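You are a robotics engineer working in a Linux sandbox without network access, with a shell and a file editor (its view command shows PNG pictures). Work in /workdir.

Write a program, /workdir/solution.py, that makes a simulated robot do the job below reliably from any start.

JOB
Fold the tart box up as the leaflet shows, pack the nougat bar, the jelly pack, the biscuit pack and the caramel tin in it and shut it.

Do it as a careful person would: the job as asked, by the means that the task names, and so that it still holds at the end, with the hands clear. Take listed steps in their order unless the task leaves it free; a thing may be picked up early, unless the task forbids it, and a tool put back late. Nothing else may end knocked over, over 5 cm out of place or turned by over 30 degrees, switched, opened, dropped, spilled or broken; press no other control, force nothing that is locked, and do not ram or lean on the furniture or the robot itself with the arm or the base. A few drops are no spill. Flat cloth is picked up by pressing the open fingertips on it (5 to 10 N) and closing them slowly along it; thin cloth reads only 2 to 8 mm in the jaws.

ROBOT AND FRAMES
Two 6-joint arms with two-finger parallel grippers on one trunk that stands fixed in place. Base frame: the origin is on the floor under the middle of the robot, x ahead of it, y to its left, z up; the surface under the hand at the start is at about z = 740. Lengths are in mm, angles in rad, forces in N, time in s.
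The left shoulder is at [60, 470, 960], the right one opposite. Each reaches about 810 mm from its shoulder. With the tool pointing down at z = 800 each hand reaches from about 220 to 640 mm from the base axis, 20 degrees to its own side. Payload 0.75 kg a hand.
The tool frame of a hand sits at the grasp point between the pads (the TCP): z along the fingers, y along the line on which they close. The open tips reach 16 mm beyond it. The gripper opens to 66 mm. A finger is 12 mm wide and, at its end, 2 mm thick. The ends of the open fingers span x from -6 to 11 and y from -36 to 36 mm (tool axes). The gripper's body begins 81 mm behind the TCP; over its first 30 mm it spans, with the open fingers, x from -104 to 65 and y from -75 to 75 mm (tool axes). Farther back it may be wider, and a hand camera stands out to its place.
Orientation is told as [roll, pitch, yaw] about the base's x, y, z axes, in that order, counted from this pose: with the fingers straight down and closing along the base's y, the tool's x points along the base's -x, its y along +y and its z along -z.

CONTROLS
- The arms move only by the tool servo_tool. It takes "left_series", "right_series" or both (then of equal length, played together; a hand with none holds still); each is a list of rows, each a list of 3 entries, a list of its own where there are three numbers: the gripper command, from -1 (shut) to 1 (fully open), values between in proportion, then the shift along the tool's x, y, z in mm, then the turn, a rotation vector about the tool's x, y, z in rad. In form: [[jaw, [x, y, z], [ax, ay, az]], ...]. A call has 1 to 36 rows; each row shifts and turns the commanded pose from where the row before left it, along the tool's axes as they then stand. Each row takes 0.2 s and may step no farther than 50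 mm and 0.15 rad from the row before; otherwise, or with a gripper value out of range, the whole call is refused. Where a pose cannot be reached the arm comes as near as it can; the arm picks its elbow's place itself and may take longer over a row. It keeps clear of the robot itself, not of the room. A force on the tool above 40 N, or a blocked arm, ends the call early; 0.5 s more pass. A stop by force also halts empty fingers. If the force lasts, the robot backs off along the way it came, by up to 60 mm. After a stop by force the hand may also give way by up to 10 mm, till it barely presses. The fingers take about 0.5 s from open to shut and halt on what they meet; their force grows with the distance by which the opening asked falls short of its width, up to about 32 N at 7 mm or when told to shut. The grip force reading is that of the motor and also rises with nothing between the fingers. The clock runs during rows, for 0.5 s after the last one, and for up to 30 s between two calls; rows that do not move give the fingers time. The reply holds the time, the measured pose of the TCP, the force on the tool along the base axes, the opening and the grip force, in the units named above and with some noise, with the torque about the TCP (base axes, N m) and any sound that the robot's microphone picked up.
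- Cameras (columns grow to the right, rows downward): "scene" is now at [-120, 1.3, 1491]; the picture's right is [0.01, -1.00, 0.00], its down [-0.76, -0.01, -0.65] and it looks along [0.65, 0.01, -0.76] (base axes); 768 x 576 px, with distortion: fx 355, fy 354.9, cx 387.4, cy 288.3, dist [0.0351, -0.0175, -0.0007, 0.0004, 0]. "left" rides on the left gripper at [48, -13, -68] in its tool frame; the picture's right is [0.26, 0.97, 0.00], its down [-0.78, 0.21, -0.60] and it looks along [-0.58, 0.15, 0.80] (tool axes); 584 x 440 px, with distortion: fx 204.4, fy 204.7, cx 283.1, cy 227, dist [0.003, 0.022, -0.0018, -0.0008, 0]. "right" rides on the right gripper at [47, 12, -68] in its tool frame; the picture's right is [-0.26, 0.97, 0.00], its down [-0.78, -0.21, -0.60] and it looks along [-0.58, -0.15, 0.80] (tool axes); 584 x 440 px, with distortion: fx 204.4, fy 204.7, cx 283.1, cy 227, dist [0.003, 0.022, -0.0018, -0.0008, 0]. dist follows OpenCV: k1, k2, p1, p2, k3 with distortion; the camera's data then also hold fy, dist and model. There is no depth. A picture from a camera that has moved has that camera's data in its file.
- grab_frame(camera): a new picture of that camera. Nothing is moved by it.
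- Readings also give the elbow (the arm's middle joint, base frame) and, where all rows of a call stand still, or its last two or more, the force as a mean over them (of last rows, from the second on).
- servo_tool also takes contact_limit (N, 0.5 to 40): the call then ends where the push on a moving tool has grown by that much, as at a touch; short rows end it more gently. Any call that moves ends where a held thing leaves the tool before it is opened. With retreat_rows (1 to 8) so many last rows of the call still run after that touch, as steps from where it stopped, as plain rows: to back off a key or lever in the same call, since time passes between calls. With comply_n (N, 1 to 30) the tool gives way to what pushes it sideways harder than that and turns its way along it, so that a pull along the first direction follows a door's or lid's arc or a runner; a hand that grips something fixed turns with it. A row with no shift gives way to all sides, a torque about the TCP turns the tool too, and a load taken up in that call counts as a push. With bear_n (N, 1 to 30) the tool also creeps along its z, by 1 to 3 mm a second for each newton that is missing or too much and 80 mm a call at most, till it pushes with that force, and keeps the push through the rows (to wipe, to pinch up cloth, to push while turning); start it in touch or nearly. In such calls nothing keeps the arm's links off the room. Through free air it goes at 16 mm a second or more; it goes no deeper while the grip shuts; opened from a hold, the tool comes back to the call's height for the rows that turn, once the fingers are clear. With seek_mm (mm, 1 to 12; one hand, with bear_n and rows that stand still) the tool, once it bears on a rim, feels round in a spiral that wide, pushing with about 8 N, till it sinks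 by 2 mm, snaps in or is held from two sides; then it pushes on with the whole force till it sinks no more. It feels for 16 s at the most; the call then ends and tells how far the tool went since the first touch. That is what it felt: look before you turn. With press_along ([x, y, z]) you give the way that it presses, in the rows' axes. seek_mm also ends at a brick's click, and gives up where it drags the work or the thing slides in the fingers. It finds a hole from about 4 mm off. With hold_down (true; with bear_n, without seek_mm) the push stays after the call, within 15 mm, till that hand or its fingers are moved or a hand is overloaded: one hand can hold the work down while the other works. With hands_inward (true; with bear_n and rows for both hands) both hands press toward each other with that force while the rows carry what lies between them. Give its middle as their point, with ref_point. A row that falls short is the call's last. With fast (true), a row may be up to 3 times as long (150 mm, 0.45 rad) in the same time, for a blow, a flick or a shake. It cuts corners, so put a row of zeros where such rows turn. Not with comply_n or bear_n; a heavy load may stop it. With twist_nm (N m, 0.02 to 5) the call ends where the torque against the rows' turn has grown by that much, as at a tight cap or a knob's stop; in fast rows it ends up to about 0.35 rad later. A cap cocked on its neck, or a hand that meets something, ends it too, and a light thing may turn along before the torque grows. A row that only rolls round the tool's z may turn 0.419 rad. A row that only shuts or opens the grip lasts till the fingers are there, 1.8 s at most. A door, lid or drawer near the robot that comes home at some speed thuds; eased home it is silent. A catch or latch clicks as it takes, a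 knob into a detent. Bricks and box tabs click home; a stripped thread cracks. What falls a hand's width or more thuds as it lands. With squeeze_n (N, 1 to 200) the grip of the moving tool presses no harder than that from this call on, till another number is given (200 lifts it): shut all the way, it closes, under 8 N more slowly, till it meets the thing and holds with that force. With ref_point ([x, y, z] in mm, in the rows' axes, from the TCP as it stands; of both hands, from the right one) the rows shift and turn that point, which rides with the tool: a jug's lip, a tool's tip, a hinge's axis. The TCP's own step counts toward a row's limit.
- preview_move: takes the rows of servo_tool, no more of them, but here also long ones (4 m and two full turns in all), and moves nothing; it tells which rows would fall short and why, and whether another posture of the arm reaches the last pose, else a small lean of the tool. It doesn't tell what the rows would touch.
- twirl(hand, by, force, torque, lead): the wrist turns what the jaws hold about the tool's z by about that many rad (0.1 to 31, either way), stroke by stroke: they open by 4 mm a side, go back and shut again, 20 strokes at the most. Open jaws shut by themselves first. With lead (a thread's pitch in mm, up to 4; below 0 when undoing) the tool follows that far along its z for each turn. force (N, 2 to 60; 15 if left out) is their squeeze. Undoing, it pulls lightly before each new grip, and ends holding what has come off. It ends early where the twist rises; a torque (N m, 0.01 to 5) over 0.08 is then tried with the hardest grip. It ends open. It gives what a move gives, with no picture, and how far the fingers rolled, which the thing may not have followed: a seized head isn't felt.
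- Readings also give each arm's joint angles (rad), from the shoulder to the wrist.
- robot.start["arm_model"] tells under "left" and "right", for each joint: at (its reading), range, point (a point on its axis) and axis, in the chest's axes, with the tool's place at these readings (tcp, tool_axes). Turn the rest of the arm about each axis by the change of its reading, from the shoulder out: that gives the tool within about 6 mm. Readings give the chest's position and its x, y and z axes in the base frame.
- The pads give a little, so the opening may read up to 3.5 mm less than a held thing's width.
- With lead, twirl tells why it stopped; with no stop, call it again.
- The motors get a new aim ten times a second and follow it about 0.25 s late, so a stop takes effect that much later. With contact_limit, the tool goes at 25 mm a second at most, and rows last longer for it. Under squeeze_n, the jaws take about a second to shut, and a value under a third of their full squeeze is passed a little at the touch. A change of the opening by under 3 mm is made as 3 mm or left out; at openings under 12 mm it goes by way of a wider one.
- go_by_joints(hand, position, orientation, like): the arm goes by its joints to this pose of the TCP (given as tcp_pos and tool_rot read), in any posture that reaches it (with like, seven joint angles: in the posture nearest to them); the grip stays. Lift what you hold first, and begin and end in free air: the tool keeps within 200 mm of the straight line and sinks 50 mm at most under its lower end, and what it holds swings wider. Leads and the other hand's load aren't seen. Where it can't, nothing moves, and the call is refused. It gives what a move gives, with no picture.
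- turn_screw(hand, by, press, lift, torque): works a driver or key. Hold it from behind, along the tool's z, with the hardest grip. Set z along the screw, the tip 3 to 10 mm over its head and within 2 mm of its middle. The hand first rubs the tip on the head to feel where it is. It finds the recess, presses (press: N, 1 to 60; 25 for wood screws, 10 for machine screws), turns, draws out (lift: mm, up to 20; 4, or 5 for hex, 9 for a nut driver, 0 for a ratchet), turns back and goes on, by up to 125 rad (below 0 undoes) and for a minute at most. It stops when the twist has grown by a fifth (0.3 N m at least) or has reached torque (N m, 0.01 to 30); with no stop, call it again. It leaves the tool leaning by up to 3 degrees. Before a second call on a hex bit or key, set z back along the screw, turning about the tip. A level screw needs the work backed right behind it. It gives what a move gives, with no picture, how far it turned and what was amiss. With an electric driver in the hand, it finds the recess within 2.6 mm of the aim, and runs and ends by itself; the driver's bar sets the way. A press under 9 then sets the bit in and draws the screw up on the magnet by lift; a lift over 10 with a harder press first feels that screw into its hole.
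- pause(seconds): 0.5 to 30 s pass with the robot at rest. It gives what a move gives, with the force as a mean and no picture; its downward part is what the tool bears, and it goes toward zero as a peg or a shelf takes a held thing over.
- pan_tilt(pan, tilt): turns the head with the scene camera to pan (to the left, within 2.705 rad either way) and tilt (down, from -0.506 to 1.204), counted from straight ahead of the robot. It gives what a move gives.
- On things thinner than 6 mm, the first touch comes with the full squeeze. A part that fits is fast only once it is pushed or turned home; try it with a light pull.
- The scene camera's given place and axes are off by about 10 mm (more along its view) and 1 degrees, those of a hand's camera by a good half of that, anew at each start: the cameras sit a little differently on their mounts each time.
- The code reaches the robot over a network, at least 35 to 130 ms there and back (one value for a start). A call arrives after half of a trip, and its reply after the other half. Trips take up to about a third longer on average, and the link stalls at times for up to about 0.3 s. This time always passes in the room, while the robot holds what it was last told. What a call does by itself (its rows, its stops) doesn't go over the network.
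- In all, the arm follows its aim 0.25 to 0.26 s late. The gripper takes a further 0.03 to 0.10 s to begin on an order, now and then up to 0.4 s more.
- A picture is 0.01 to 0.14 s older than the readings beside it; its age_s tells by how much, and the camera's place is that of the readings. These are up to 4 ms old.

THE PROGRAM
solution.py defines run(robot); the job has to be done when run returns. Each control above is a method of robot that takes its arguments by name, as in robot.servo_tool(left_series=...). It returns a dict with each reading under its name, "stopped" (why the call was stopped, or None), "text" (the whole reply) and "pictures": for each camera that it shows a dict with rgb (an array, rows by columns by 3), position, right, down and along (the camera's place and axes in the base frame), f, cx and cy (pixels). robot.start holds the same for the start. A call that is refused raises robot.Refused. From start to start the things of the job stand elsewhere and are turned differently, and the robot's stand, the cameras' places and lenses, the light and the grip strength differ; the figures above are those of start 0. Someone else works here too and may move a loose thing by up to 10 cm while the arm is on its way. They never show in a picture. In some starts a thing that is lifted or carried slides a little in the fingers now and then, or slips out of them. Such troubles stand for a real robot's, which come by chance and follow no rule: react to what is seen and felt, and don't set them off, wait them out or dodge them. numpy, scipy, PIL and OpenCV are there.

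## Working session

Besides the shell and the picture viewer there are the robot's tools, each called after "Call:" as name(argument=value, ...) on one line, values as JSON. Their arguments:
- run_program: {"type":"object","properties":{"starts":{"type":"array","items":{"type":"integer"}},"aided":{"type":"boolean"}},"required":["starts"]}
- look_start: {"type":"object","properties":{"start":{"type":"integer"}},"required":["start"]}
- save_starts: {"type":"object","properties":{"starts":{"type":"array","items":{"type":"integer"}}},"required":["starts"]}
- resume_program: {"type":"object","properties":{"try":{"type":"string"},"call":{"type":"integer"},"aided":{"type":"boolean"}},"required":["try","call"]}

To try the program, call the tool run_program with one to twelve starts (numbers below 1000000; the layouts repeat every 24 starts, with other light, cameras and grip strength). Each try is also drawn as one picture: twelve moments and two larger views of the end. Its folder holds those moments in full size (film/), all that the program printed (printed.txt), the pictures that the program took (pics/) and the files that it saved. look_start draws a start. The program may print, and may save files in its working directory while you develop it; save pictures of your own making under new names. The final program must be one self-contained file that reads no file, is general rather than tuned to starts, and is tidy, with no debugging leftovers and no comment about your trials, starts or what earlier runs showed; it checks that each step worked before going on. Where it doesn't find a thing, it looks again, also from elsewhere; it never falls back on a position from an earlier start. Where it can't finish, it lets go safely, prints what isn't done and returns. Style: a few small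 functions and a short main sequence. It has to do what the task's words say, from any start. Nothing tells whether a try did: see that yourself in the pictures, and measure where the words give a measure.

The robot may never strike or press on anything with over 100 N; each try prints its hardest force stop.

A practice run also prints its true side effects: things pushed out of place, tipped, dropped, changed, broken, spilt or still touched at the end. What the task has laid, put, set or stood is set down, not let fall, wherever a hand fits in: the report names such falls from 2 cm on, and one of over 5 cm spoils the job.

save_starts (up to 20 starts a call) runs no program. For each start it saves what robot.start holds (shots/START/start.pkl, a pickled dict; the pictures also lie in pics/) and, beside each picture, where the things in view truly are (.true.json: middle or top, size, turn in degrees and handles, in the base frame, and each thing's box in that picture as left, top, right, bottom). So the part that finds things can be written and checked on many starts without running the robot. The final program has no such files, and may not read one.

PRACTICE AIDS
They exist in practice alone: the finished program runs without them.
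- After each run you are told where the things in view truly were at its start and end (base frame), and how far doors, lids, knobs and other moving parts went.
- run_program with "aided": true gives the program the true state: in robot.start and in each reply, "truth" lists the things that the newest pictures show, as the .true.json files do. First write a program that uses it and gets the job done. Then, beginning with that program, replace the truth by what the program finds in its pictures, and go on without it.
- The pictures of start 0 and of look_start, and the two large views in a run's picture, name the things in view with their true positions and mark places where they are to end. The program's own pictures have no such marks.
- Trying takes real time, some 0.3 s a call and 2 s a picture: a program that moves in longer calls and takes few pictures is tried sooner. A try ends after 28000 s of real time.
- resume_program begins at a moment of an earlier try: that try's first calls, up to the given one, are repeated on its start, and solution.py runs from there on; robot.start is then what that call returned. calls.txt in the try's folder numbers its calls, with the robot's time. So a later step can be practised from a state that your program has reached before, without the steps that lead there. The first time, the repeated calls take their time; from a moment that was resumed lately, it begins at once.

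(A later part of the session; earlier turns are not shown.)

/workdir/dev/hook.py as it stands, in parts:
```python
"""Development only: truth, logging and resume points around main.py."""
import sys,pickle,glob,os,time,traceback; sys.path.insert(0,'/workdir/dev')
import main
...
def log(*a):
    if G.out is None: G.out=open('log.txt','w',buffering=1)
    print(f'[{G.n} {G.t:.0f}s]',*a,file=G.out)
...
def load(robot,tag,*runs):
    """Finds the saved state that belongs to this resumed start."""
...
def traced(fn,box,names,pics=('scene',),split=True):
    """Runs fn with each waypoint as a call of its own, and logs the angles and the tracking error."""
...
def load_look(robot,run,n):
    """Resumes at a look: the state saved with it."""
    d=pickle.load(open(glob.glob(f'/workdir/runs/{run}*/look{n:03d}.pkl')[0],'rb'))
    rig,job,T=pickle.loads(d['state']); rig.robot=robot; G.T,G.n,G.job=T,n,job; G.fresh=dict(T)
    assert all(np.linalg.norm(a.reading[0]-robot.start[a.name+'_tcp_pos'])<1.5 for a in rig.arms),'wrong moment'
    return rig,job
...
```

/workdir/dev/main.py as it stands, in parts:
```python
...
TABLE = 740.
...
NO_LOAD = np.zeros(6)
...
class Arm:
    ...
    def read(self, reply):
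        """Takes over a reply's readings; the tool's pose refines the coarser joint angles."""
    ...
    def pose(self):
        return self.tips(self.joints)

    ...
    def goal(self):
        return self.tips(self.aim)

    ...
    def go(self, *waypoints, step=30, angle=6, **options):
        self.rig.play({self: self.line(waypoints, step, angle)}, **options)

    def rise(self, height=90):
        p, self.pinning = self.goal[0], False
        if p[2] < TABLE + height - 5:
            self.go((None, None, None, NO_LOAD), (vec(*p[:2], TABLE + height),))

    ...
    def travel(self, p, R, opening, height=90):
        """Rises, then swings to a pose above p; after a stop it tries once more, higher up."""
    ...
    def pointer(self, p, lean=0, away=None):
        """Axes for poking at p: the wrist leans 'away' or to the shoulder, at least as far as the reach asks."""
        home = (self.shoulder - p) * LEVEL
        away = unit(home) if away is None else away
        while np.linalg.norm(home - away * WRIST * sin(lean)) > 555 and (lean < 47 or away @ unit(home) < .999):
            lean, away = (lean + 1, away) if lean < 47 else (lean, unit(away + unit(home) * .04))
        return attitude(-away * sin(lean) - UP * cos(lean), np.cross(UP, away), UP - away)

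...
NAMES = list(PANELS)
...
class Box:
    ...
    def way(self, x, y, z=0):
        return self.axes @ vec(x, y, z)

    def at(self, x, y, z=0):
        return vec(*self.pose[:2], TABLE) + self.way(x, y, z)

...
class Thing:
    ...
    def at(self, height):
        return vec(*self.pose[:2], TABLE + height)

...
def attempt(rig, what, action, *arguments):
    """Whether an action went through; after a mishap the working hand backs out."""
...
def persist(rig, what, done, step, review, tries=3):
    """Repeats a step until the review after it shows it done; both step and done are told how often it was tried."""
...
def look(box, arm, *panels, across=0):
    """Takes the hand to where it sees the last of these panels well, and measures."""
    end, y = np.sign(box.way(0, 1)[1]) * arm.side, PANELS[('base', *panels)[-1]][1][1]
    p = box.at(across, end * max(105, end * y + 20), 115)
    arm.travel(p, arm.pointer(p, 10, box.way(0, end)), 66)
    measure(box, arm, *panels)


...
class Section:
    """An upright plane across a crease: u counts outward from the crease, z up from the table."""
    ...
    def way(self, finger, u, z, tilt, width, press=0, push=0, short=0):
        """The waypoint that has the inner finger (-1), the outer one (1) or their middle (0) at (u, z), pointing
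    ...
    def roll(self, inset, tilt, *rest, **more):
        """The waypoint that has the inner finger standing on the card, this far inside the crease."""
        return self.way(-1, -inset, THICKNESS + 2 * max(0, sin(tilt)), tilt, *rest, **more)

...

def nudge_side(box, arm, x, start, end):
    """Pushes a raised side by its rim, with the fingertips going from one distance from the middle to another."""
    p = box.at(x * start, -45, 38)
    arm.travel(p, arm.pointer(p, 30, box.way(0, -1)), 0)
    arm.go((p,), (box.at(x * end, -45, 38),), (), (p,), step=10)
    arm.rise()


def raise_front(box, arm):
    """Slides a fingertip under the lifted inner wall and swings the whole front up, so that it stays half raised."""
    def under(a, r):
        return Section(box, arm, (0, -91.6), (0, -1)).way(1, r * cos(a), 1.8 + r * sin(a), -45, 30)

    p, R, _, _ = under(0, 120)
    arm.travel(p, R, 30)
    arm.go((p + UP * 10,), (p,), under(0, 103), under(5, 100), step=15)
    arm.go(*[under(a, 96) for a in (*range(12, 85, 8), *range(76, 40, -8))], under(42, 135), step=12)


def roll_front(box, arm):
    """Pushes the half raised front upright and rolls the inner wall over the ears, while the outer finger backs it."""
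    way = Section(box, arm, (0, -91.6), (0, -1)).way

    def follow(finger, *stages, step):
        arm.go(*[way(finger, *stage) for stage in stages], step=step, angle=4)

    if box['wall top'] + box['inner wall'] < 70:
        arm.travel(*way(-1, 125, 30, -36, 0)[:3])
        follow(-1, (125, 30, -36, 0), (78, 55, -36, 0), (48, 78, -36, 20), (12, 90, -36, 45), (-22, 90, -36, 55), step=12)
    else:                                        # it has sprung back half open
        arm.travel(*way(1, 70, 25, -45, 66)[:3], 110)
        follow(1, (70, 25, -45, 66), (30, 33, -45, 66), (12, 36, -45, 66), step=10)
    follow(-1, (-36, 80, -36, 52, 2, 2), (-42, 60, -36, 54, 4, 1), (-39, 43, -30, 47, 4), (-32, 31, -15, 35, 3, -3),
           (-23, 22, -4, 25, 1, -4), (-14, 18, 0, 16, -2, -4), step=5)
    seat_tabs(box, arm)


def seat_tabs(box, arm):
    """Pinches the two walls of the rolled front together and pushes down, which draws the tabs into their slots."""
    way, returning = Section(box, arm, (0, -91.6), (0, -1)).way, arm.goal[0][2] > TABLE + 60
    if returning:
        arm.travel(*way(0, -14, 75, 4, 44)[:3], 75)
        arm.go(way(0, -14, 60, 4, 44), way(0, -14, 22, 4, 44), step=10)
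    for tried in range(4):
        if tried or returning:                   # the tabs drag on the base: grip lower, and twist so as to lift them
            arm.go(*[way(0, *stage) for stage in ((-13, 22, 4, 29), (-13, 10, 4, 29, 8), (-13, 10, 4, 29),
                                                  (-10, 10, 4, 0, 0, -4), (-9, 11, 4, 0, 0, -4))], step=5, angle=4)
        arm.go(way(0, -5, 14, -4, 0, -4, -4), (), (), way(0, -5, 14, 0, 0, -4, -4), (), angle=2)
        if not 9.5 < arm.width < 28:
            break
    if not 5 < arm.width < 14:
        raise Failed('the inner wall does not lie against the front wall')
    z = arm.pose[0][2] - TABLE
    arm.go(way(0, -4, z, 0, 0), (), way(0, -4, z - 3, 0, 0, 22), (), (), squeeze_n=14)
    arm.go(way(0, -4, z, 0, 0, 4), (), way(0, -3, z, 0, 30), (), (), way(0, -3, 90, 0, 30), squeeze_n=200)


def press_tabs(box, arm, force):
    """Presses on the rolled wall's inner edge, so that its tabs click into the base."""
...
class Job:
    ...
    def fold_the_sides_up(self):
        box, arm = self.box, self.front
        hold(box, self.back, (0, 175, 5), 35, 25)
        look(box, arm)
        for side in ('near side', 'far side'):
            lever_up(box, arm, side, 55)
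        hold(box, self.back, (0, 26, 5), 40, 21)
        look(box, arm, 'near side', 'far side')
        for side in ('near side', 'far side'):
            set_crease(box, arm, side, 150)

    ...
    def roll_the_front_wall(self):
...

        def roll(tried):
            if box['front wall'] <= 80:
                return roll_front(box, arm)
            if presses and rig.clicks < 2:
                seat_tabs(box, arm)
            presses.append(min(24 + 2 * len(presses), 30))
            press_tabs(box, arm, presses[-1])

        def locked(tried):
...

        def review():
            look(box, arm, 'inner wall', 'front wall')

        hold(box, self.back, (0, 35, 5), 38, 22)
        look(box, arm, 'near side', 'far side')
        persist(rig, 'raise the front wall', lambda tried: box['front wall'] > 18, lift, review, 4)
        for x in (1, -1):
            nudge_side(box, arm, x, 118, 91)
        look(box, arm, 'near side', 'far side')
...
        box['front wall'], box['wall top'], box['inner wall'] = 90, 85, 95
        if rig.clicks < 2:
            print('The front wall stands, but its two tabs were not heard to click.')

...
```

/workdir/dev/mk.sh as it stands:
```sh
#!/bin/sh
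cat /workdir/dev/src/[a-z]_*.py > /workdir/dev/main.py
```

```bash
cd /workdir; cat runs/146*/log.txt | cut -c1-220; ls runs/146*/pics | grep png | tr '\n' ' '
```

```text
[363 0s] true box [-9.5  2.3  1. ] [419.5  80.1 268.7] [419.5  81.3 268.5] [-0.   0.  -0.   0.  -0.   0.  -1.9 -2.8  5.6  0.  -0.  -0. ] [-0.  -0.  -0.   0.1 -0.   0.  -2.3 -2.5  8.  -0.  -0.   0. ]
[367 748s] [  -0. -217.   30.] e [-4.  2. -1.] w0 g25 F [ 1. -0.  4.] 32 1 10 88 91 89 86 b [-9.  2.]
[370 750s] [  -0. -170.   55.] e [0. 1. 2.] w0 g25 F [-1. -3. -2.] 38 2 11 88 91 89 86 b [-9.  2.]
[373 751s] [  -0. -148.   72.] e [-2.  1. -1.] w20 g0 F [-1. -1. -6.] 57 3 12 88 91 89 86 b [-9.  2.]
[376 752s] [  -0. -122.   77.] e [-2.  0. -1.] w44 g0 F [-7. -5.  3.] 78 5 14 89 91 89 86 b [-9.  2.]
[379 754s] [ -0. -92.  74.] e [-1. -1. -3.] w54 g0 F [-6. -8.  3.] 91 14 23 90 91~ 89 86 b [-9.  2.]
[382 756s] [ -0. -77.  65.] e [-1. -0. -2.] w51 g0 F [-6. -8.  4.] 91 34 25 90 91~ 89 86 b [-9.  2.]
[385 758s] [ -0. -71.  44.] e [-0. -0.  2.] w55 g3 F [-6. -8. 11.] 90 56 25 92 91~ 89 86 b [-9.  2.]
[388 759s] [ -0. -73.  31.] e [-0. -1.  0.] w47 g1 F [-5. -5.  8.] 91 68 42 93 91~ 89 86 b [-9.  2.]
[389 761s]   !! ['stopped in row 4 (left hand): the held thing left the tool; the commanded pose is now the measured one']
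[392 763s] [ 1. 35.  5.] e [2. 2. 0.] w4 g0 F [ 1. -0. 18.] 89 66 69 90 92 89 87 b [-9.  2.]
[395 764s] [ -0. -77.  26.] e [-0. -3. -1.] w35 g1 F [-8. -4.  5.] 87 69 70 89 89 89 87 b [-9.  2.]
[398 766s] [ -0. -81.  21.] e [ 1. -2.  2.] w24 g1 F [-9. -4.  5.] 88 68 88 90 89 89 87 b [-9.  2.]
[399 768s]   !! ['stopped in row 2 (left hand): the held thing left the tool; the commanded pose is now the measured one']
[402 769s] [ 1. 35.  5.] e [2. 2. 0.] w4 g0 F [ 4. -4. 22.] 89 68 100 90 90 89 88 b [-9.  2.]
[405 770s] [ -0. -86.  18.] e [ 1. -1.  4.] w16 g2 F [-8. -4.  4.] 89 68 101 90~ 90~ 89 88 b [-9.  2.]
[408 772s] [  0. -87.  14.] e [ 2. -2.  7.] w8 g32 F [4. 8. 1.] 90 66 113 90~ 90~ 89 88 b [-9.  3.]
[411 773s] [  0. -87.  14.] e [ 2. -2.  7.] w8 g32 F [-11.  -4.  11.] 90 66 114 90~ 90~ 89 88 b [-9.  3.]
[414 774s] [  0. -87.  14.] e [ 2. -2.  7.] w8 g31 F [-13.  -8.  11.] 90 66 114 90~ 90~ 89 88 b [-9.  3.]
[417 776s] [ -0. -87.  14.] e [ 2. -2.  7.] w8 g32 F [-10.  -5.   6.] 90 69 111 90~ 90~ 89 88 b [-9.  3.]
[420 776s] [ -0. -87.  14.] e [ 2. -2.  7.] w8 g32 F [-11.  -8.   8.] 90 69 111 90~ 90~ 89 88 b [-9.  3.]
[423 778s] [ -0. -88.  21.] e [ 1. -1.  0.] w8 g14 F [  2.  -1. -10.] 90 69 111 90~ 90~ 89 88 b [-9.  3.]
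[426 779s] [ -0. -88.  21.] e [ 1. -1.  0.] w8 g14 F [-5. -7.  0.] 90 69 111 90~ 90~ 89 88 b [-9.  3.]
[429 781s] [ -0. -88.  18.] e [ 2. -1.  2.] w9 g15 F [-2. -3. 25.] 90 69 111 90~ 90~ 89 88 b [-9.  3.]
[432 782s] [ -0. -88.  18.] e [ 2. -1.  1.] w8 g14 F [-2. -5. 22.] 90 69 111 90~ 90~ 89 88 b [-9.  3.]
[435 783s] [ -0. -88.  18.] e [ 2. -1.  1.] w8 g14 F [-2. -5. 23.] 90 69 111 90~ 90~ 89 88 b [-9.  3.]
[438 784s] [ -0. -88.  21.] e [ 1. -1. -2.] w8 g32 F [-0. -2. -9.] 90 69 111 90~ 90~ 89 88 b [-9.  3.]
[441 786s] [ -0. -88.  21.] e [ 1. -1. -2.] w8 g32 F [-0. -2. -9.] 90 69 111 90~ 90~ 89 88 b [-9.  3.]
[444 787s] [ -0. -89.  21.] e [0. 3. 2.] w31 g1 F [ 9.  8. -3.] 88 58 98 90~ 90~ 89 88 b [-9.  3.]
[447 788s] [ -0. -89.  21.] e [-0.  2.  3.] w31 g2 F [1. 3. 2.] 88 57 99 90~ 90~ 89 88 b [-9.  3.]
[450 789s] [ -0. -89.  21.] e [-0.  2.  2.] w31 g1 F [0. 3. 2.] 88 57 100 90~ 90~ 89 88 b [-9.  3.]
[453 790s] [ -0. -89.  90.] e [ 0. -2.  2.] w30 g0 F [-1. -1. -5.] 52 40 65 88 90~ 89 88 b [-9.  3.]
[456 797s]   e left [-1. -3. -1.]
[458 797s] see 419 80 269   fw51 iw61(65)
[458 797s] 0
413_left.png 417_scene.png 418_left.png 420_scene.png 421_left.png 423_scene.png 424_left.png 426_scene.png 427_left.png 429_scene.png 430_left.png 432_scene.png 433_left.png 435_scene.png 436_left.png 438_scene.png 439_left.png 442_scene.png 443_right.png 445_scene.png 446_left.png 448_scene.png 449_left.png 452_scene.png 453_right.png 455_scene.png 456_left.png 458_scene.png 459_left.png 461_scene.png 462_left.png 464_scene.png 465_left.png 467_scene.png 468_left.png 470_scene.png 471_left.png 473_scene.png 474_left.png 476_scene.png 477_left.png 479_scene.png 480_left.png 482_scene.png 483_left.png 485_scene.png 486_left.png 488_scene.png 489_left.png 491_scene.png 492_left.png 494_scene.png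 495_left.png 497_scene.png 498_left.png 500_scene.png 501_left.png 503_scene.png 504_left.png 508_scene.png 509_left.png 
```

```bash
cd /workdir; python3 - <<'E'
import cv2,numpy as np,glob
d=glob.glob('runs/146*')[0]
ims=[]
for n in ('456_left','459_left','477_left','486_left','495_left','501_left'):
    im=cv2.rotate(cv2.imread(f'{d}/pics/{n}.png'),cv2.ROTATE_180)
    cv2.putText(im,n,(5,18),0,0.6,(0,0,255),2); ims.append(im)
cv2.imwrite('view/a.png',np.vstack([np.hstack(ims[:3]),np.hstack(ims[3:])]))
E
sed -n 1,80p dev/src/d_card.py
```

```text
# ---------------------------------------------------------------- the box

def both_halves(*corners):
    return [*corners, *[(-x, y) for x, y in corners[::-1]]]


def blank():
    """Each panel of the flat blank: its parent, a point of its crease, the way out from there, and its corners."""
    panels = {
        'base': (None, (0, 0), (0, 1), both_halves((86.5, -91.6), (86.5, 91.6))),
        'front wall': ('base', (0, -91.6), (0, -1), both_halves((86.5, -142.5), (86.5, -91.6))),
        'wall top': ('front wall', (0, -142.5), (0, -1), both_halves((82.8, -149.5), (82.8, -142.5))),
        'inner wall': ('wall top', (0, -149.5), (0, -1), both_halves((82.8, -199.7), (82.8, -149.5))),
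        'tabs': ('inner wall', (0, -199.7), (0, -1), both_halves((60, -202.3), (60, -199.7))),
        'back wall': ('base', (0, 91.6), (0, 1), both_halves((86.5, 91.6), (86.5, 142.6))),
        'lid': ('back wall', (0, 142.6), (0, 1), both_halves((82, 142.6), (82, 315.8))),
        'flap': ('lid', (0, 315.8), (0, 1), both_halves((77.5, 315.8), (65.3, 358.6)))}
    for where, s in (('near', -1), ('far', 1)):
        for name, parent, crease, out, corners in (
                ('side', 'base', (86.5, -55), (1, 0), [(86.5, -88.2), (138, -88.2), (138, 88.2), (86.5, 88.2)]),
                ('front ear', where + ' side', (112, -88.2), (0, -1),
                 [(88, -149), (125, -149), (136.2, -131), (136.2, -88.2), (88, -88.2)]),
                ('back ear', where + ' side', (112, 88.2), (0, 1),
                 [(88, 88.2), (136.2, 88.2), (136.2, 128), (125, 146.5), (88, 146.5)]),
                ('wing', 'lid', (82, 245), (1, 0),
                 [(82, 149), (99, 154.3), (113, 171.5), (125.3, 198), (125.3, 293.4), (82, 308.5)])):
            panels[f'{where} {name}'] = (parent, (crease[0] * s, crease[1]), (out[0] * s, out[1]),
                                         [(x * s, y) for x, y in corners[::s]])
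    return panels


PANELS = blank()
NAMES = list(PANELS)
THICKNESS = 3.


def slab(corners):
    """A panel's faces as rows of (normal, distance), and points along its edges as rows of (point, tangent)."""
    corners = np.c_[corners, np.zeros(len(corners))]
    faces, points = [vec(0, 0, 1, THICKNESS), vec(0, 0, -1, 0)], []
    for a, b in zip(corners, np.roll(corners, -1, 0)):
        length, tangent = np.linalg.norm(b - a), unit(b - a)
        faces.append(np.r_[np.cross(tangent, UP), np.cross(tangent, UP) @ a])
        for along in np.linspace(3, length - 3, int(length / 6) * (length > 12)):
            points += [np.r_[a + tangent * along + UP * z, tangent] for z in (.5, THICKNESS - .3)]
    return np.array(faces), np.array(points)


FACES, POINTS = zip(*(slab(corners) for *_, corners in PANELS.values()))
CORNERS = [np.array([(x, y, z) for x, y in corners for z in (0, THICKNESS)]) for *_, corners in PANELS.values()]
OWNERS = np.repeat(np.arange(len(NAMES)), [len(points) for points in POINTS])
POINTS = np.vstack(POINTS)


class Box:
    """Where the box lies (x, y of its base's middle, and the direction of its Y) and how far each crease is folded."""

    def __init__(self, pose):
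        self.pose, self.angles = vec(*pose), np.zeros(len(NAMES))

    def __getitem__(self, panel):
        return self.angles[NAMES.index(panel)]

    def __setitem__(self, panel, angle):
        self.angles[NAMES.index(panel)] = angle

    @property
    def axes(self):
        y = vec(cos(self.pose[2]), sin(self.pose[2]), 0)
        return np.column_stack([np.cross(y, UP) * np.sign(y[1]), y, UP])

    def way(self, x, y, z=0):
        return self.axes @ vec(x, y, z)

    def at(self, x, y, z=0):
        return vec(*self.pose[:2], TABLE) + self.way(x, y, z)

    def local(self, points):
        return (points - self.at(0, 0)) @ self.axes
```

View /workdir/view/a.png

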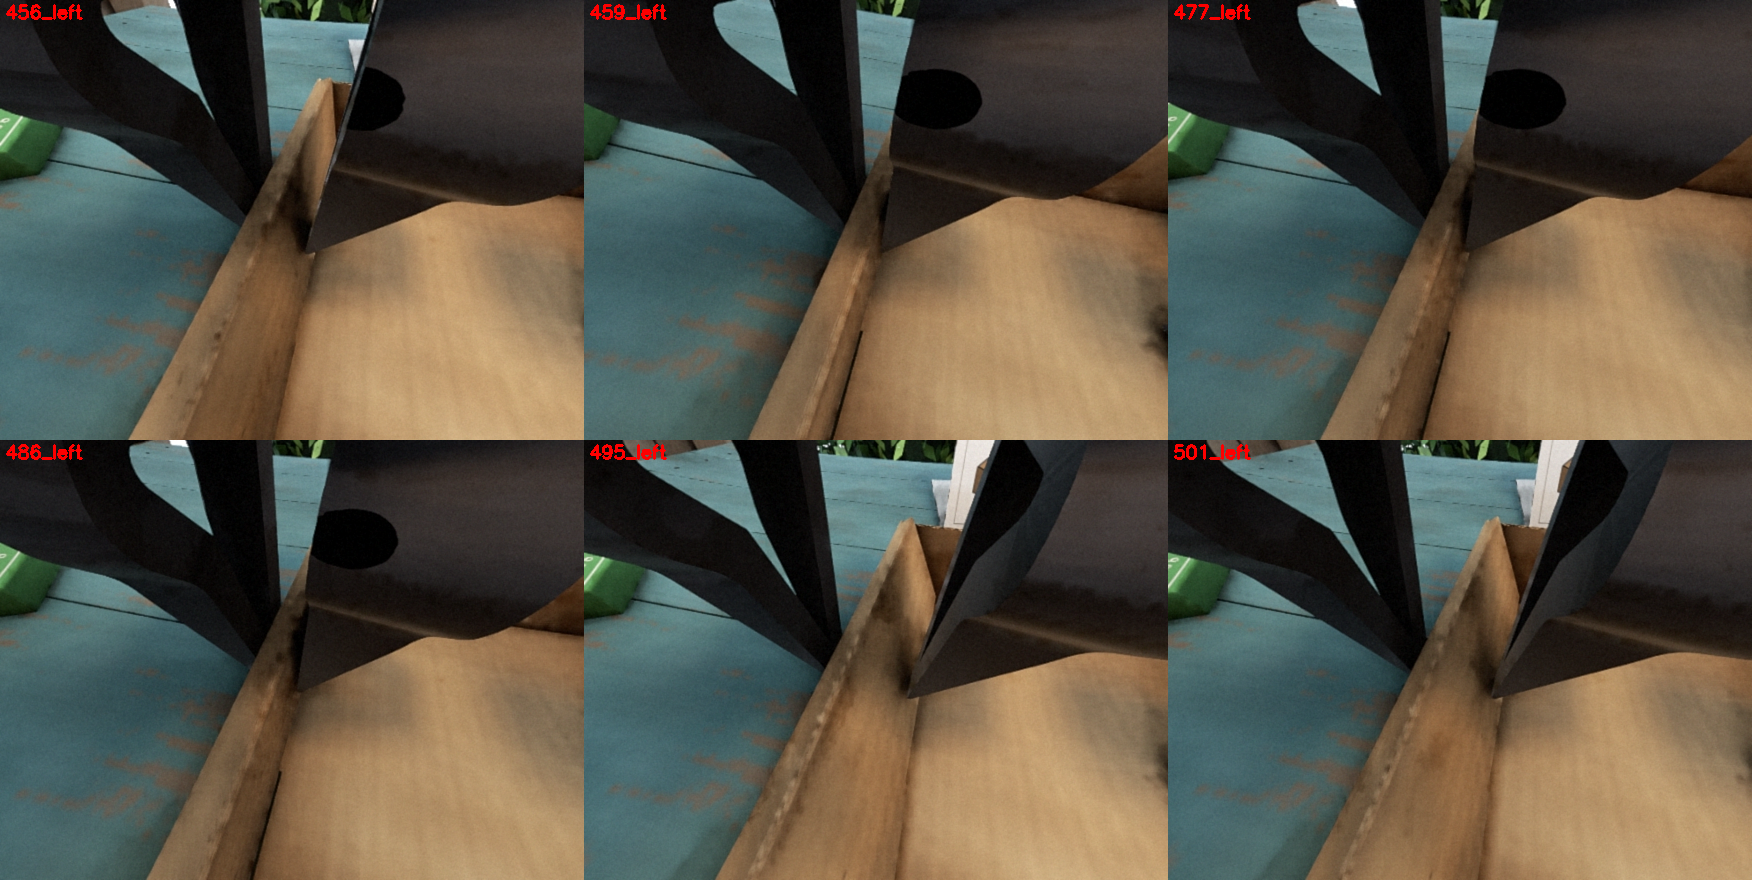

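```bash
cd /workdir; ls runs/142*/pics runs/143*/pics | grep left.png | tr '\n' ' '; python3 - <<'E'
import cv2,numpy as np,glob
ims=[]
def add(run,ks):
    fs=sorted(glob.glob(glob.glob(f'runs/{run}*')[0]+'/pics/*left.png'))
    for k in ks:
        f=fs[k] if isinstance(k,int) else [x for x in fs if k in x][0]
        im=cv2.rotate(cv2.imread(f),cv2.ROTATE_180)[200:440,170:370]
        im=cv2.resize(im,None,fx=1.8,fy=1.8,interpolation=cv2.INTER_CUBIC)
        cv2.putText(im,run+' '+f.split('/')[-1][:-9],(5,18),0,0.6,(0,0,255),2); ims.append(im)
add('142',[-6,-5,-4,-3]); add('146',['459_','471_','477_','486_'])
cv2.imwrite('view/a.png',np.vstack([np.hstack(ims[:4]),np.hstack(ims[4:])]))
E
```

```text
375_left.png 380_left.png 387_left.png 390_left.png 393_left.png 396_left.png 399_left.png 402_left.png 407_left.png 404_left.png 408_left.png 411_left.png 414_left.png 417_left.png 420_left.png 423_left.png 432_left.png 
```

View /workdir/view/a.png

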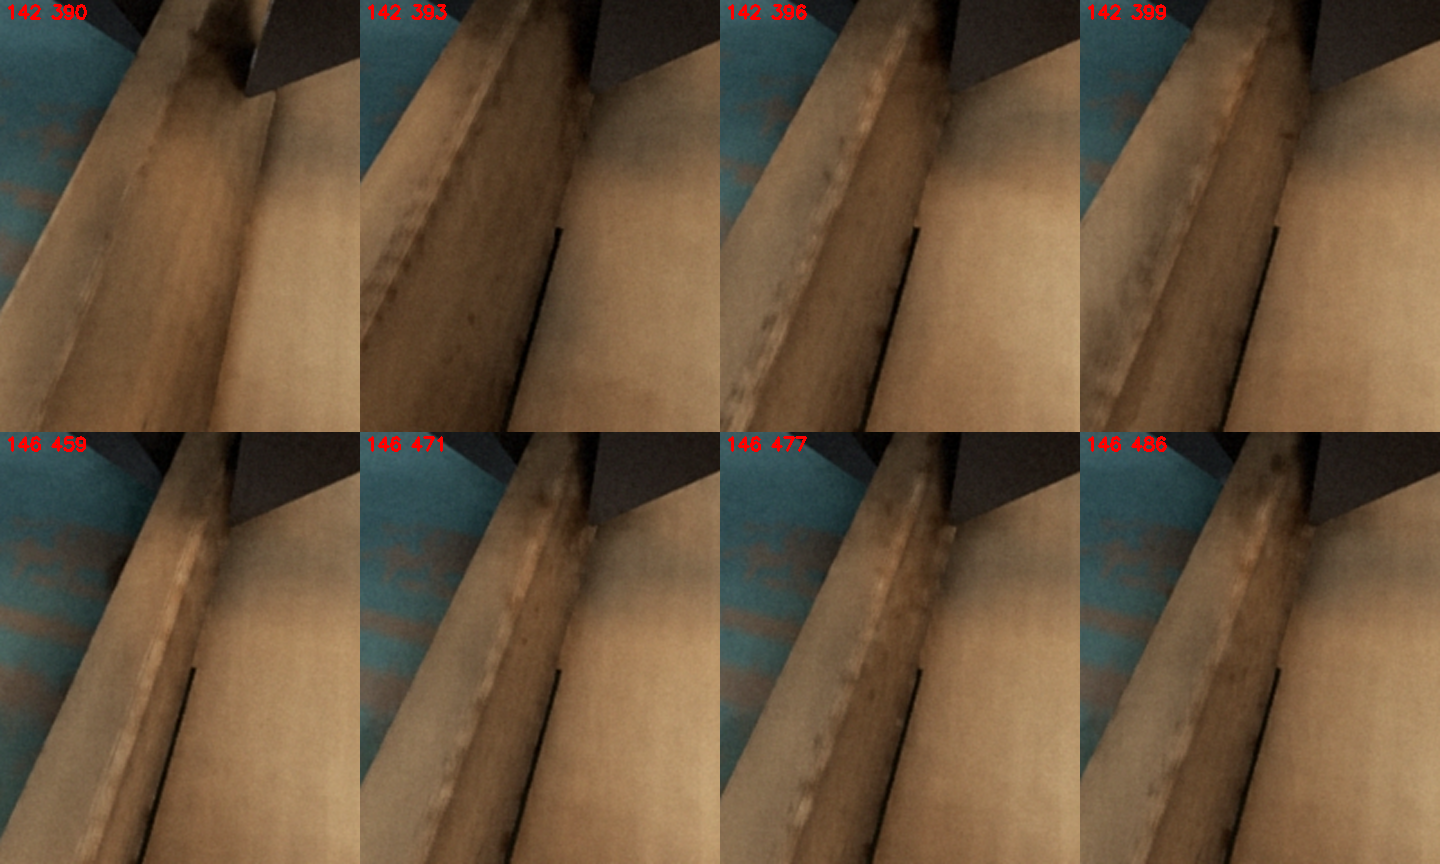

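```bash
cd /workdir; cat > /tmp/e4.py <<'E'
import sys; sys.path.insert(0,'/workdir/dev'); from ed import *
sub('g_moves','''    arm.go(way(0, -4, z, 0, 0), (), way(0, -4, z - 3, 0, 0, 22), (), (), squeeze_n=14)
    arm.go(way(0, -4, z, 0, 0, 4), (),''','''    arm.go(way(0, -4, z, 0, 0), (), squeeze_n=14)
    for squeeze, press in ((14, 22), (14, 28), (10, 28), (7, 24)):
        arm.go(way(0, -4, z - 3, 0, 0, press), (), (), squeeze_n=squeeze)
        if arm.rig.clicks >= 2 or arm.pose[0][2] - TABLE < z - 5:     # the pads have to slide down the outer wall
            break
    arm.go(way(0, -4, arm.pose[0][2] - TABLE, 0, 0, 4), (),''')
E
python3 /tmp/e4.py; sh dev/mk.sh; grep -n "def seat_tabs" -A26 dev/main.py | tail -12
cat > solution.py <<'E'
import sys; sys.path.insert(0,'/workdir/dev')
from hook import *
def run(robot):
    rig,job=load_look(robot,'145_start112',363)
    box,front,back=job.box,job.front,job.back
    N=['front wall','wall top','inner wall','near front ear','far front ear']
    attempt(rig,'t',lambda:traced(lambda:roll_front(box,front),box,N,pics=('scene','own'),split=False))
    look(box,front,'inner wall','front wall'); log(rig.clicks)
    if box['front wall']>80:
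        press_tabs(box,front,24); look(box,front,'inner wall','front wall'); log(rig.clicks)
E
python3 -c "import solution"
```

```text
1124-    z = arm.pose[0][2] - TABLE
1125-    arm.go(way(0, -4, z, 0, 0), (), squeeze_n=14)
1126-    for squeeze, press in ((14, 22), (14, 28), (10, 28), (7, 24)):
1127-        arm.go(way(0, -4, z - 3, 0, 0, press), (), (), squeeze_n=squeeze)
1128-        if arm.rig.clicks >= 2 or arm.pose[0][2] - TABLE < z - 5:     # the pads have to slide down the outer wall
1129-            break
1130-    arm.go(way(0, -4, arm.pose[0][2] - TABLE, 0, 0, 4), (), way(0, -3, z, 0, 30), (), (), way(0, -3, 90, 0, 30), squeeze_n=200)
1131-
1132-
1133-def press_tabs(box, arm, force):
1134-    """Presses on the rolled wall's inner edge, so that its tabs click into the base."""
1135-    way = Section(box, arm, (0, -91.6), (0, -1)).way
```

Call:
resume_program(try="145_start112", call=363, aided=true)

```text
start 112: the program ran to its end; ended at 772 s after 28 calls; force stops 0; side effects: tart box is still touched; tart box left back ear is still touched; picture: runs/147_start112/film.png
truly, at the start (base frame, mm): tart box middle [389.0, 23.0, 741.0], turned 153.0 degrees; nougat bar middle [311.0, 297.0, 749.0], turned -179.0 degrees; tart box inside top [388.0, 21.0, 743.0], turned 153.0 degrees; jelly pack middle [449.0, 378.0, 749.0], turned 36.0 degrees; biscuit pack middle [497.0, -487.0, 749.0], turned 60.0 degrees; caramel tin middle [501.0, -366.0, 749.0], turned -164.0 degrees; tart box back wall middle [336.0, -82.0, 741.0], turned to -0.0 degrees (shut 90.0, open 0.0); tart box lid middle [285.0, -182.0, 741.0], turned to 0.0 degrees (shut 90.0, open 0.0); tart box left back ear middle [436.0, -132.0, 741.0], turned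 to 0.0 degrees (shut 90.0, open 0.0); tart box left lid wing middle [374.0, -231.0, 741.0], turned to 0.0 degrees (shut 90.0, open 0.0); tart box right front ear middle [342.0, 178.0, 741.0], turned to -0.0 degrees (shut 90.0, open 0.0); tart box right lid wing middle [193.0, -139.0, 741.0], turned to 0.0 degrees (shut 90.0, open 0.0); tart box right back ear middle [236.0, -31.0, 741.0], turned to 0.0 degrees (shut 90.0, open 0.0); tart box right side middle [289.0, 74.0, 741.0], turned to 0.0 degrees (shut 90.0, open 0.0); tart box front wall middle [442.0, 127.0, 741.0], turned to -0.0 degrees (shut 90.0, open 0.0); tart box lid flap middle [236.0, -277.0, 741.0], turned to 0.0 degrees (shut 90.0, open 0.0)
truly, at the end (base frame, mm): tart box middle [410.0, 77.0, 741.0], turned 179.0 degrees; nougat bar middle [363.0, 435.0, 749.0], turned -151.0 degrees; tart box inside top [410.0, 76.0, 743.0], turned 179.0 degrees; jelly pack middle [449.0, 378.0, 749.0], turned 36.0 degrees; biscuit pack middle [497.0, -487.0, 749.0], turned 60.0 degrees; caramel tin middle [365.0, -478.0, 749.0], turned -179.0 degrees; tart box left back ear middle [467.0, -10.0, 768.0], turned to 92.7 degrees (shut 90.0, open 0.0); tart box inner wall middle [412.0, 178.0, 799.0], turned to 67.7 degrees (shut 90.0, open 0.0); tart box back wall middle [408.0, -40.0, 741.0], turned to 0.0 degrees (shut 90.0, open 0.0); tart box right back ear middle [350.0, -10.0, 767.0], turned to 88.4 degrees (shut 90.0, open 0.0); tart box wall top middle [412.0, 201.0, 785.0], turned to 36.6 degrees (shut 90.0, open 0.0); tart box left side middle [497.0, 76.0, 767.0], turned to 87.9 degrees (shut 90.0, open 0.0); tart box right side middle [323.0, 79.0, 767.0], turned to 89.2 degrees (shut 90.0, open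 0.0); tart box front wall middle [412.0, 185.0, 762.0], turned to 51.8 degrees (shut 90.0, open 0.0); tart box right front ear middle [354.0, 168.0, 767.0], turned to 87.8 degrees (shut 90.0, open 0.0); tart box left front ear middle [470.0, 165.0, 768.0], turned to 88.8 degrees (shut 90.0, open 0.0)
truly, parts that move: tart box back wall turns from 90 (shut) to 0 (open) degrees: -0 at the start, -0 to -0 on the way, 0 at the end; tart box lid turns from 90 (shut) to 0 (open) degrees: 0 at the start, 0 to 0 on the way, 0 at the end; tart box left back ear turns from 90 (shut) to 0 (open) degrees: 0 at the start, 0 to 92.7 on the way, 92.7 at the end; tart box left lid wing turns from 90 (shut) to 0 (open) degrees: 0 at the start, 0 to 0 on the way, 0 at the end; tart box right front ear turns from 90 (shut) to 0 (open) degrees: -0 at the start, -0 to 90.1 on the way, 87.8 at the end; tart box right lid wing turns from 90 (shut) to 0 (open) degrees: 0 at the start, 0 to 0 on the way, 0 at the end; tart box right back ear turns from 90 (shut) to 0 (open) degrees: 0 at the start, 0 to 88.5 on the way, 88.4 at the end; tart box right side turns from 90 (shut) to 0 (open) degrees: 0 at the start, 0 to 89.4 on the way, 89.2 at the end
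```

```bash
cd /workdir; cat runs/147*/log.txt | cut -c1-200
```

```text
[367 751s] [ -0. -92.  74.] e [-1. -2. -2.] w54 g0 F [-7. -7.  2.] 90 13 22 90 91 b [-9.  2.]
[370 756s] [ -0. -86.  18.] e [1. 0. 4.] w16 g4 F [-10.  -5.   9.] 89 65 103 90 90 b [-9.  2.]
[373 758s] [ -0. -87.  14.] e [ 1. -2.  6.] w8 g26 F [-14. -10.  10.] 90 66 114 90 90 b [-9.  3.]
[376 759s] [ -0. -88.  20.] e [ 1. -1.  0.] w8 g14 F [ 2. -3. -8.] 90 66 114 90 90 b [-9.  3.]
[379 762s] [ -0. -88.  17.] e [ 1. -1.  2.] w8 g15 F [ 3. -0. 23.] 90 65 114 90 90 b [-9.  3.]
[382 763s] [ -0. -88.  17.] e [-0. -1. -1.] w9 g14 F [ 3. -0. 24.] 90 65 114 90 90 b [-9.  3.]
[385 765s] [ -0. -88.  17.] e [-4. -1. -8.] w9 g10 F [ 2.  1. 16.] 90 65 114 90 90 b [-9.  3.]
[388 768s] [ -0. -89.  90.] e [-3.  1. -0.] w30 g0 F [-1. -0. -4.] 52 37 68 88 89 b [-9.  3.]
[391 772s] see 419 80 269   fw50 wt46(37) iw62(68)
[391 772s] 0
```

```bash
cd /workdir; python3 - <<'E'
import glob,re,pickle,sys
sys.path.insert(0,'dev')
import hook
from hook import *
for d in sorted(glob.glob('runs/1[2-4]*_start*')):
    try: L=open(d+'/log.txt').read().split('== roll_the_front_wall')[1].split('== ')[0].splitlines()
    except Exception: continue
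    out=[]
    for l in L:
        m=re.match(r'\[(\d+) ',l)
        if not m: continue
        if ' see ' in l and ('ns' in l or 'fw' in l):
            try: a=pickle.load(open(f'{d}/look{int(m[1]):03d}.pkl','rb'))['angles']
            except Exception: continue
            g=lambda n:a[NAMES.index(n)]
            out.append('s%.0f/%.0f'%(g('near side'),g('far side')) if ' ns' in l and ' fw' not in l else 'w%.0f/%.0f'%(g('front wall'),g('wall top')))
        if 'click' in l: out.append('C')
        if 'PRINT' in l: out.append('P')
    print(d[5:],' '.join(out[:9]))
E
```

```text
129_start11 s78/78 w32/3 s90/90 C w90/80 w90/94
129_start12 s78/80 w33/1 s91/92 C w90/80 w90/94
129_start13 s76/80 w32/1 s91/90 C w90/80 w89/91
129_start8 s80/79 w32/1 s90/88 C w90/80 w90/80
129_start9 s78/80 w32/3 s90/92 C w90/80 w90/93
132_start102 s79/83 w31/9 s91/92 C w90/80 w90/93
139_start100 s79/78 w32/7 s88/91 C w90/80 w89/90
139_start101 s78/81 w32/6 s90/92 C w90/80 w90/95
139_start102 s79/79 w32/1 s90/88 w90/78 C w90/81
139_start97 s78/79 w33/1 s90/91 C w90/80 w90/80
139_start98 s78/78 w32/1 s88/88 w90/79 C w89/87
139_start99 s80/78 w33/1 s92/90 C w90/80 w90/80
141_start100 s79/78 w33/1 s88/89 C w90/80 w90/80
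141_start102 s76/80 w32/9 s88/92 w90/76 C w89/88
141_start110 s77/78 w32/6 s90/90 w90/80 C w90/81
141_start112 s78/80 w34/1 s90/92 w90/70 w90/70 w90/70 w90/70 w90/70 C
141_start113 s78/80 w32/3 s90/92 C w90/80 w90/95
141_start98 s78/80 w31/10 s88/92 C P w90/80 w90/80
141_start99 s79/79 w32/6 s89/90 C w90/81 w90/93
145_start100 s78/79 w32/3 s89/88 w90/79 C w90/86
145_start103 s76/80 w32/1 s89/92 w90/78 C w90/81
145_start110 s77/80 w32/1 s89/92 C w90/80 w90/80
145_start112 s80/77 w32/1 s89/86 w52/36 w52/36 w52/36 w52/36 w52/36 w52/36
145_start127 s78/79 w33/1 s89/90 w90/80 C w90/81
145_start132 s78/81 w32/1 s89/92 w90/79 C w90/93
145_start141 s77/81 w32/1 s90/92 C w90/80 w89/88
145_start142 s78/79 w32/1 s89/90 C w90/80 w90/92
```

```bash
cd /workdir; cat > /tmp/e5.py <<'E'
import sys; sys.path.insert(0,'/workdir/dev'); from ed import *
cut('g_moves','''    arm.go(way(0, -4, z, 0, 0), (), squeeze_n=14)''','def press_tabs','''    arm.go(way(0, -4, z, 0, 0), (), way(0, -4, z - 3, 0, 0, 22), (), (), squeeze_n=14)
    arm.go(way(0, -4, z, 0, 0, 4), (), way(0, -3, z, 0, 30), (), (), way(0, -3, 90, 0, 30), squeeze_n=200)


''')
cut('g_moves','def nudge_side','def raise_front','''def nudge_side(box, arm, x, start, end, push=0):
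    """Pushes a raised side by its rim, with the fingertips going from one distance from the middle to another."""
    p = box.at(x * start, -45, 38)
    arm.travel(p, arm.pointer(p, 30, box.way(0, -1)), 0)
    arm.go((p,), (box.at(x * end, -45, 38),), (None, None, None, box.way(-x * push, 0)), (), (), (p, None, None, NO_LOAD),
           step=10)
    arm.rise()


''')
E
python3 /tmp/e5.py; sh dev/mk.sh
cat > solution.py <<'E'
import sys; sys.path.insert(0,'/workdir/dev')
from hook import *
def run(robot):
    rig,job=load_look(robot,'145_start112',354)
    box,front,back=job.box,job.front,job.back
    N=['front wall','wall top','inner wall','near front ear','far front ear','near side','far side']
    for x in (1,-1): traced(lambda:nudge_side(box,front,x,118,90,4),box,N[5:],pics=('scene',),split=True)
    look(box,front,'near side','far side')
    attempt(rig,'t',lambda:traced(lambda:roll_front(box,front),box,N,pics=('scene','own'),split=False))
    look(box,front,'inner wall','front wall'); log(rig.clicks)
    if box['front wall']>80:
        press_tabs(box,front,24); look(box,front,'inner wall','front wall'); log(rig.clicks)
E
python3 -c "import solution"
```

```text
(no output)
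```

Call:
resume_program(try="145_start112", call=354, aided=true)

```text
start 112: the program ran to its end; ended at 793 s after 65 calls; force stops 3, the hardest at 45 N; side effects: tart box is still touched; tart box left back ear is still touched; picture: runs/148_start112/film.png
truly, at the start (base frame, mm): tart box middle [389.0, 23.0, 741.0], turned 153.0 degrees; nougat bar middle [311.0, 297.0, 749.0], turned -179.0 degrees; tart box inside top [388.0, 21.0, 743.0], turned 153.0 degrees; jelly pack middle [449.0, 378.0, 749.0], turned 36.0 degrees; biscuit pack middle [497.0, -487.0, 749.0], turned 60.0 degrees; caramel tin middle [501.0, -366.0, 749.0], turned -164.0 degrees; tart box back wall middle [336.0, -82.0, 741.0], turned to -0.0 degrees (shut 90.0, open 0.0); tart box lid middle [285.0, -182.0, 741.0], turned to 0.0 degrees (shut 90.0, open 0.0); tart box left back ear middle [436.0, -132.0, 741.0], turned to 0.0 degrees (shut 90.0, open 0.0); tart box left lid wing middle [374.0, -231.0, 741.0], turned to 0.0 degrees (shut 90.0, open 0.0); tart box right front ear middle [342.0, 178.0, 741.0], turned to -0.0 degrees (shut 90.0, open 0.0); tart box right lid wing middle [193.0, -139.0, 741.0], turned to 0.0 degrees (shut 90.0, open 0.0); tart box right back ear middle [236.0, -31.0, 741.0], turned to 0.0 degrees (shut 90.0, open 0.0); tart box right side middle [289.0, 74.0, 741.0], turned to 0.0 degrees (shut 90.0, open 0.0); tart box front wall middle [442.0, 127.0, 741.0], turned to -0.0 degrees (shut 90.0, open 0.0); tart box lid flap middle [236.0, -277.0, 741.0], turned to 0.0 degrees (shut 90.0, open 0.0)
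truly, at the end (base frame, mm): tart box middle [412.0, 76.0, 741.0], turned 179.0 degrees; nougat bar middle [363.0, 435.0, 749.0], turned -151.0 degrees; tart box inside top [412.0, 75.0, 743.0], turned 179.0 degrees; jelly pack middle [449.0, 378.0, 749.0], turned 36.0 degrees; biscuit pack middle [497.0, -487.0, 749.0], turned 60.0 degrees; caramel tin middle [365.0, -478.0, 749.0], turned -179.0 degrees; tart box left back ear middle [469.0, -12.0, 768.0], turned to 92.3 degrees (shut 90.0, open 0.0); tart box back wall middle [410.0, -41.0, 742.0], turned to 0.1 degrees (shut 90.0, open 0.0); tart box right back ear middle [352.0, -12.0, 767.0], turned to 88.4 degrees (shut 90.0, open 0.0); tart box wall top middle [414.0, 165.0, 793.0], turned to 81.5 degrees (shut 90.0, open 0.0); tart box left side middle [499.0, 75.0, 767.0], turned to 88.6 degrees (shut 90.0, open 0.0); tart box right side middle [325.0, 78.0, 767.0], turned to 89.3 degrees (shut 90.0, open 0.0); tart box front wall middle [414.0, 168.0, 767.0], turned to 89.5 degrees (shut 90.0, open 0.0); tart box inner wall middle [414.0, 161.0, 768.0], turned to 97.6 degrees (shut 90.0, open 0.0); tart box right front ear middle [356.0, 166.0, 767.0], turned to 89.6 degrees (shut 90.0, open 0.0); tart box lid middle [408.0, -153.0, 742.0], turned to -0.1 degrees (shut 90.0, open 0.0)
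truly, parts that move: tart box back wall turns from 90 (shut) to 0 (open) degrees: -0 at the start, -0 to 0.1 on the way, 0.1 at the end; tart box lid turns from 90 (shut) to 0 (open) degrees: 0 at the start, -0.2 to 0.3 on the way, -0.1 at the end; tart box left back ear turns from 90 (shut) to 0 (open) degrees: 0 at the start, -74.6 to 157 on the way, 92.3 at the end; tart box left lid wing turns from 90 (shut) to 0 (open) degrees: 0 at the start, 0 to 0.1 on the way, 0.1 at the end; tart box right front ear turns from 90 (shut) to 0 (open) degrees: -0 at the start, -39.4 to 148.2 on the way, 89.6 at the end; tart box right lid wing turns from 90 (shut) to 0 (open) degrees: 0 at the start, 0 to 0.2 on the way, 0.1 at the end; tart box right back ear turns from 90 (shut) to 0 (open) degrees: 0 at the start, -39.3 to 149.4 on the way, 88.4 at the end; tart box right side turns from 90 (shut) to 0 (open) degrees: 0 at the start, 0 to 149.5 on the way, 89.3 at the end
```

```bash
cd /workdir; cat runs/148*/log.txt | cut -c1-200
```

```text
[357 727s] [118. -45.  38.] e [-2.  1. -0.] w0 g25 F [3. 2. 4.] 80 77 b [-9.  3.]
[359 728s] [ 90. -45.  38.] e [ 5. -1.  3.] w0 g25 F [19.  7. -4.] 80 88 b [-11.   3.]
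[361 729s] [ 90. -45.  38.] e [ 4. -2.  3.] w0 g25 F [ 9. -2.  5.] 80 88 b [-11.   3.]
[363 730s] [ 90. -45.  38.] e [ 4. -1.  3.] w0 g25 F [ 8. -4.  6.] 80 88 b [-11.   3.]
[365 731s] [ 90. -45.  38.] e [ 4. -1.  3.] w0 g25 F [ 8. -3.  6.] 80 88 b [-11.   3.]
[367 732s] [118. -45.  38.] e [-4.  2. -1.] w0 g25 F [-12.  -5.   2.] 80 88 b [-11.   3.]
[369 733s] [118. -45.  38.] e [-4.  2. -1.] w0 g25 F [-11.  -5.   2.] 80 88 b [-11.   3.]
[371 735s] [118. -45.  90.] e [-3.  2. -1.] w0 g25 F [-1.  0. -4.] 80 88 b [-11.   3.]
[374 740s] [-118.  -45.   38.] e [-3.  0. -2.] w0 g25 F [ 1. -1.  4.] 80 88 b [-11.   3.]
[376 741s] [-90. -45.  38.] e [-9.  3. -0.] w0 g25 F [-17. -11.  11.] 92 88 b [-11.   3.]
[378 742s] [-90. -45.  38.] e [-7.  4.  0.] w0 g25 F [-17.  -9.  12.] 92 88 b [-9.  4.]
[380 743s] [-90. -45.  38.] e [-6.  4.  0.] w0 g25 F [-16.  -8.  10.] 92 88 b [-9.  4.]
[382 744s] [-90. -45.  38.] e [-6.  4.  0.] w0 g25 F [-16.  -8.   8.] 92 88 b [-8.  4.]
[384 745s] [-118.  -45.   38.] e [-1.  0.  0.] w0 g25 F [ 7.  5. -5.] 89 88 b [-8.  5.]
[386 746s] [-118.  -45.   38.] e [-0.  1.  0.] w0 g25 F [-5. -4.  3.] 89 88 b [-8.  4.]
[388 748s] [-118.  -45.   90.] e [ 0. -0. -1.] w0 g25 F [-2. -1. -5.] 89 88 b [-8.  4.]
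[391 750s] see 422 79 269   ns90 fs88
[395 760s] [ -0. -92.  74.] e [-1. -2. -4.] w54 g0 F [-8. -8.  3.] 91 14 23 90 91 89 88 b [-9.  3.]
[398 765s] [ -0. -86.  18.] e [ 0. -0.  4.] w17 g2 F [-9. -5.  6.] 89 80 88 90 91~ 89 88 b [-9.  3.]
[401 767s] [ -0. -87.  14.] e [ 1. -2.  7.] w8 g32 F [-13.  -9.  12.] 90 74 106 90 91~ 89 88 b [-9.  3.]
[404 770s] [ -0. -88.  18.] e [ 1. -1.  2.] w9 g14 F [ 1. -2. 23.] 90 74 106 90 91~ 89 88 b [-9.  3.]
[407 773s] [ -0. -89.  90.] e [-2.  2. -0.] w30 g0 F [-1. -0. -4.] 90 73 106 90 91~ 89 88 b [-9.  3.]
[410 777s] see 422 79 269   fw88 iw85(106)
[410 777s] 0
[414 786s]   !! ['heard: click, click']
[419 793s] see 422 79 269   fw88 iw94(98)
[419 793s] 2
```

```bash
cd /workdir; cat > /tmp/e6.py <<'E'
import sys; sys.path.insert(0,'/workdir/dev'); from ed import *
sub('g_moves','''(-14, 18, 0, 16, -2, -4), step=5)
    seat_tabs(box, arm)
''','''(-14, 18, 0, 16, -2, -4), step=5)
''')
sub('g_moves','''def seat_tabs(box, arm):''','''def seat_tabs(box, arm, grip_low):''')
sub('g_moves','''    way, returning = Section(box, arm, (0, -91.6), (0, -1)).way, arm.goal[0][2] > TABLE + 60
    if returning:
''','''    way = Section(box, arm, (0, -91.6), (0, -1)).way
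    if arm.goal[0][2] > TABLE + 60:
''')
sub('g_moves','''        if tried or returning:                   # the''','''        if tried or grip_low:                    # the''')
cut('z_main','''        def roll(tried):''','''        def locked(tried):''','''        def roll(tried):
            for x in (1, -1):                    # an ear that a leaning side lifts would hold the wall's top up
                nudge_side(box, arm, x, 118, 90, min(4 + tried, 8))
            look(box, arm, 'near side', 'far side')
            roll_front(box, arm)
            seat_tabs(box, arm, tried > 0)

        def press(tried):
            if presses and rig.clicks < 2:
                seat_tabs(box, arm, True)
            presses.append(min(24 + 2 * len(presses), 30))
            press_tabs(box, arm, presses[-1])

''')
sub('z_main','''        for x in (1, -1):
            nudge_side(box, arm, x, 118, 91)
        look(box, arm, 'near side', 'far side')
        persist(rig, 'roll the front wall over', locked, roll, review, 10)
''','''        persist(rig, 'roll the front wall over', locked,
                lambda tried: (press if box['front wall'] > 80 else roll)(tried), review, 10)
''')
E
python3 /tmp/e6.py; sh dev/mk.sh; grep -n "def roll_the_front_wall" -A42 dev/main.py
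grep -h "find caramel tin [lr]" runs/1[34]*/log.txt | awk '$NF!="" && /752.0/ {print $7}' | sort | tr '\n' ' '
```

```text
1464:    def roll_the_front_wall(self):
1465-        rig, box, arm, presses = self.rig, self.box, self.front, []
1466-
1467-        def lift(tried):
1468-            stroke(arm, Section(box, arm, (0, -142.5), (0, -1)), 57.2, 0, tried)
1469-            raise_front(box, arm)
1470-
1471-        def roll(tried):
1472-            for x in (1, -1):                    # an ear that a leaning side lifts would hold the wall's top up
1473-                nudge_side(box, arm, x, 118, 90, min(4 + tried, 8))
1474-            look(box, arm, 'near side', 'far side')
1475-            roll_front(box, arm)
1476-            seat_tabs(box, arm, tried > 0)
1477-
1478-        def press(tried):
1479-            if presses and rig.clicks < 2:
1480-                seat_tabs(box, arm, True)
1481-            presses.append(min(24 + 2 * len(presses), 30))
1482-            press_tabs(box, arm, presses[-1])
1483-
1484-        def locked(tried):
1485-            return box['front wall'] > 80 and len(presses) >= (1 if rig.clicks >= 2 else 6)
1486-
1487-        def review():
1488-            look(box, arm, 'inner wall', 'front wall')
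1489-
1490-        hold(box, self.back, (0, 35, 5), 38, 22)
1491-        look(box, arm, 'near side', 'far side')
1492-        persist(rig, 'raise the front wall', lambda tried: box['front wall'] > 18, lift, review, 4)
1493-        persist(rig, 'roll the front wall over', locked,
1494-                lambda tried: (press if box['front wall'] > 80 else roll)(tried), review, 10)
1495-        box['front wall'], box['wall top'], box['inner wall'] = 90, 85, 95
1496-        if rig.clicks < 2:
1497-            print('The front wall stands, but its two tabs were not heard to click.')
1498-
1499-    def fold_the_wings_and_the_flap_up(self):
1500-        box, arm = self.box, self.back
1501-        hold(box, self.front, (0, 65, 5), 35, 22)
1502-        look(box, arm)
1503-        for wing in ('near wing', 'far wing'):
1504-            lever_up(box, arm, wing, 55)
1505-            set_crease(box, arm, wing, 154)
1506-        lever_up(box, arm, 'flap', 62)
0.00 0.00 0.00 0.08 0.08 0.08 0.12 0.12 0.13 0.14 0.15 0.16 0.17 0.17 0.17 0.18 0.19 0.19 0.20 0.20 0.20 0.20 0.21 0.23 0.24 0.24 0.26 0.29 0.31 0.37 0.41 0.47 0.48 0.49 0.53 0.53 0.56 0.57 0.57 0.58 0.60 0.61 0.61 0.64 0.64 0.65 0.68 0.72 
```

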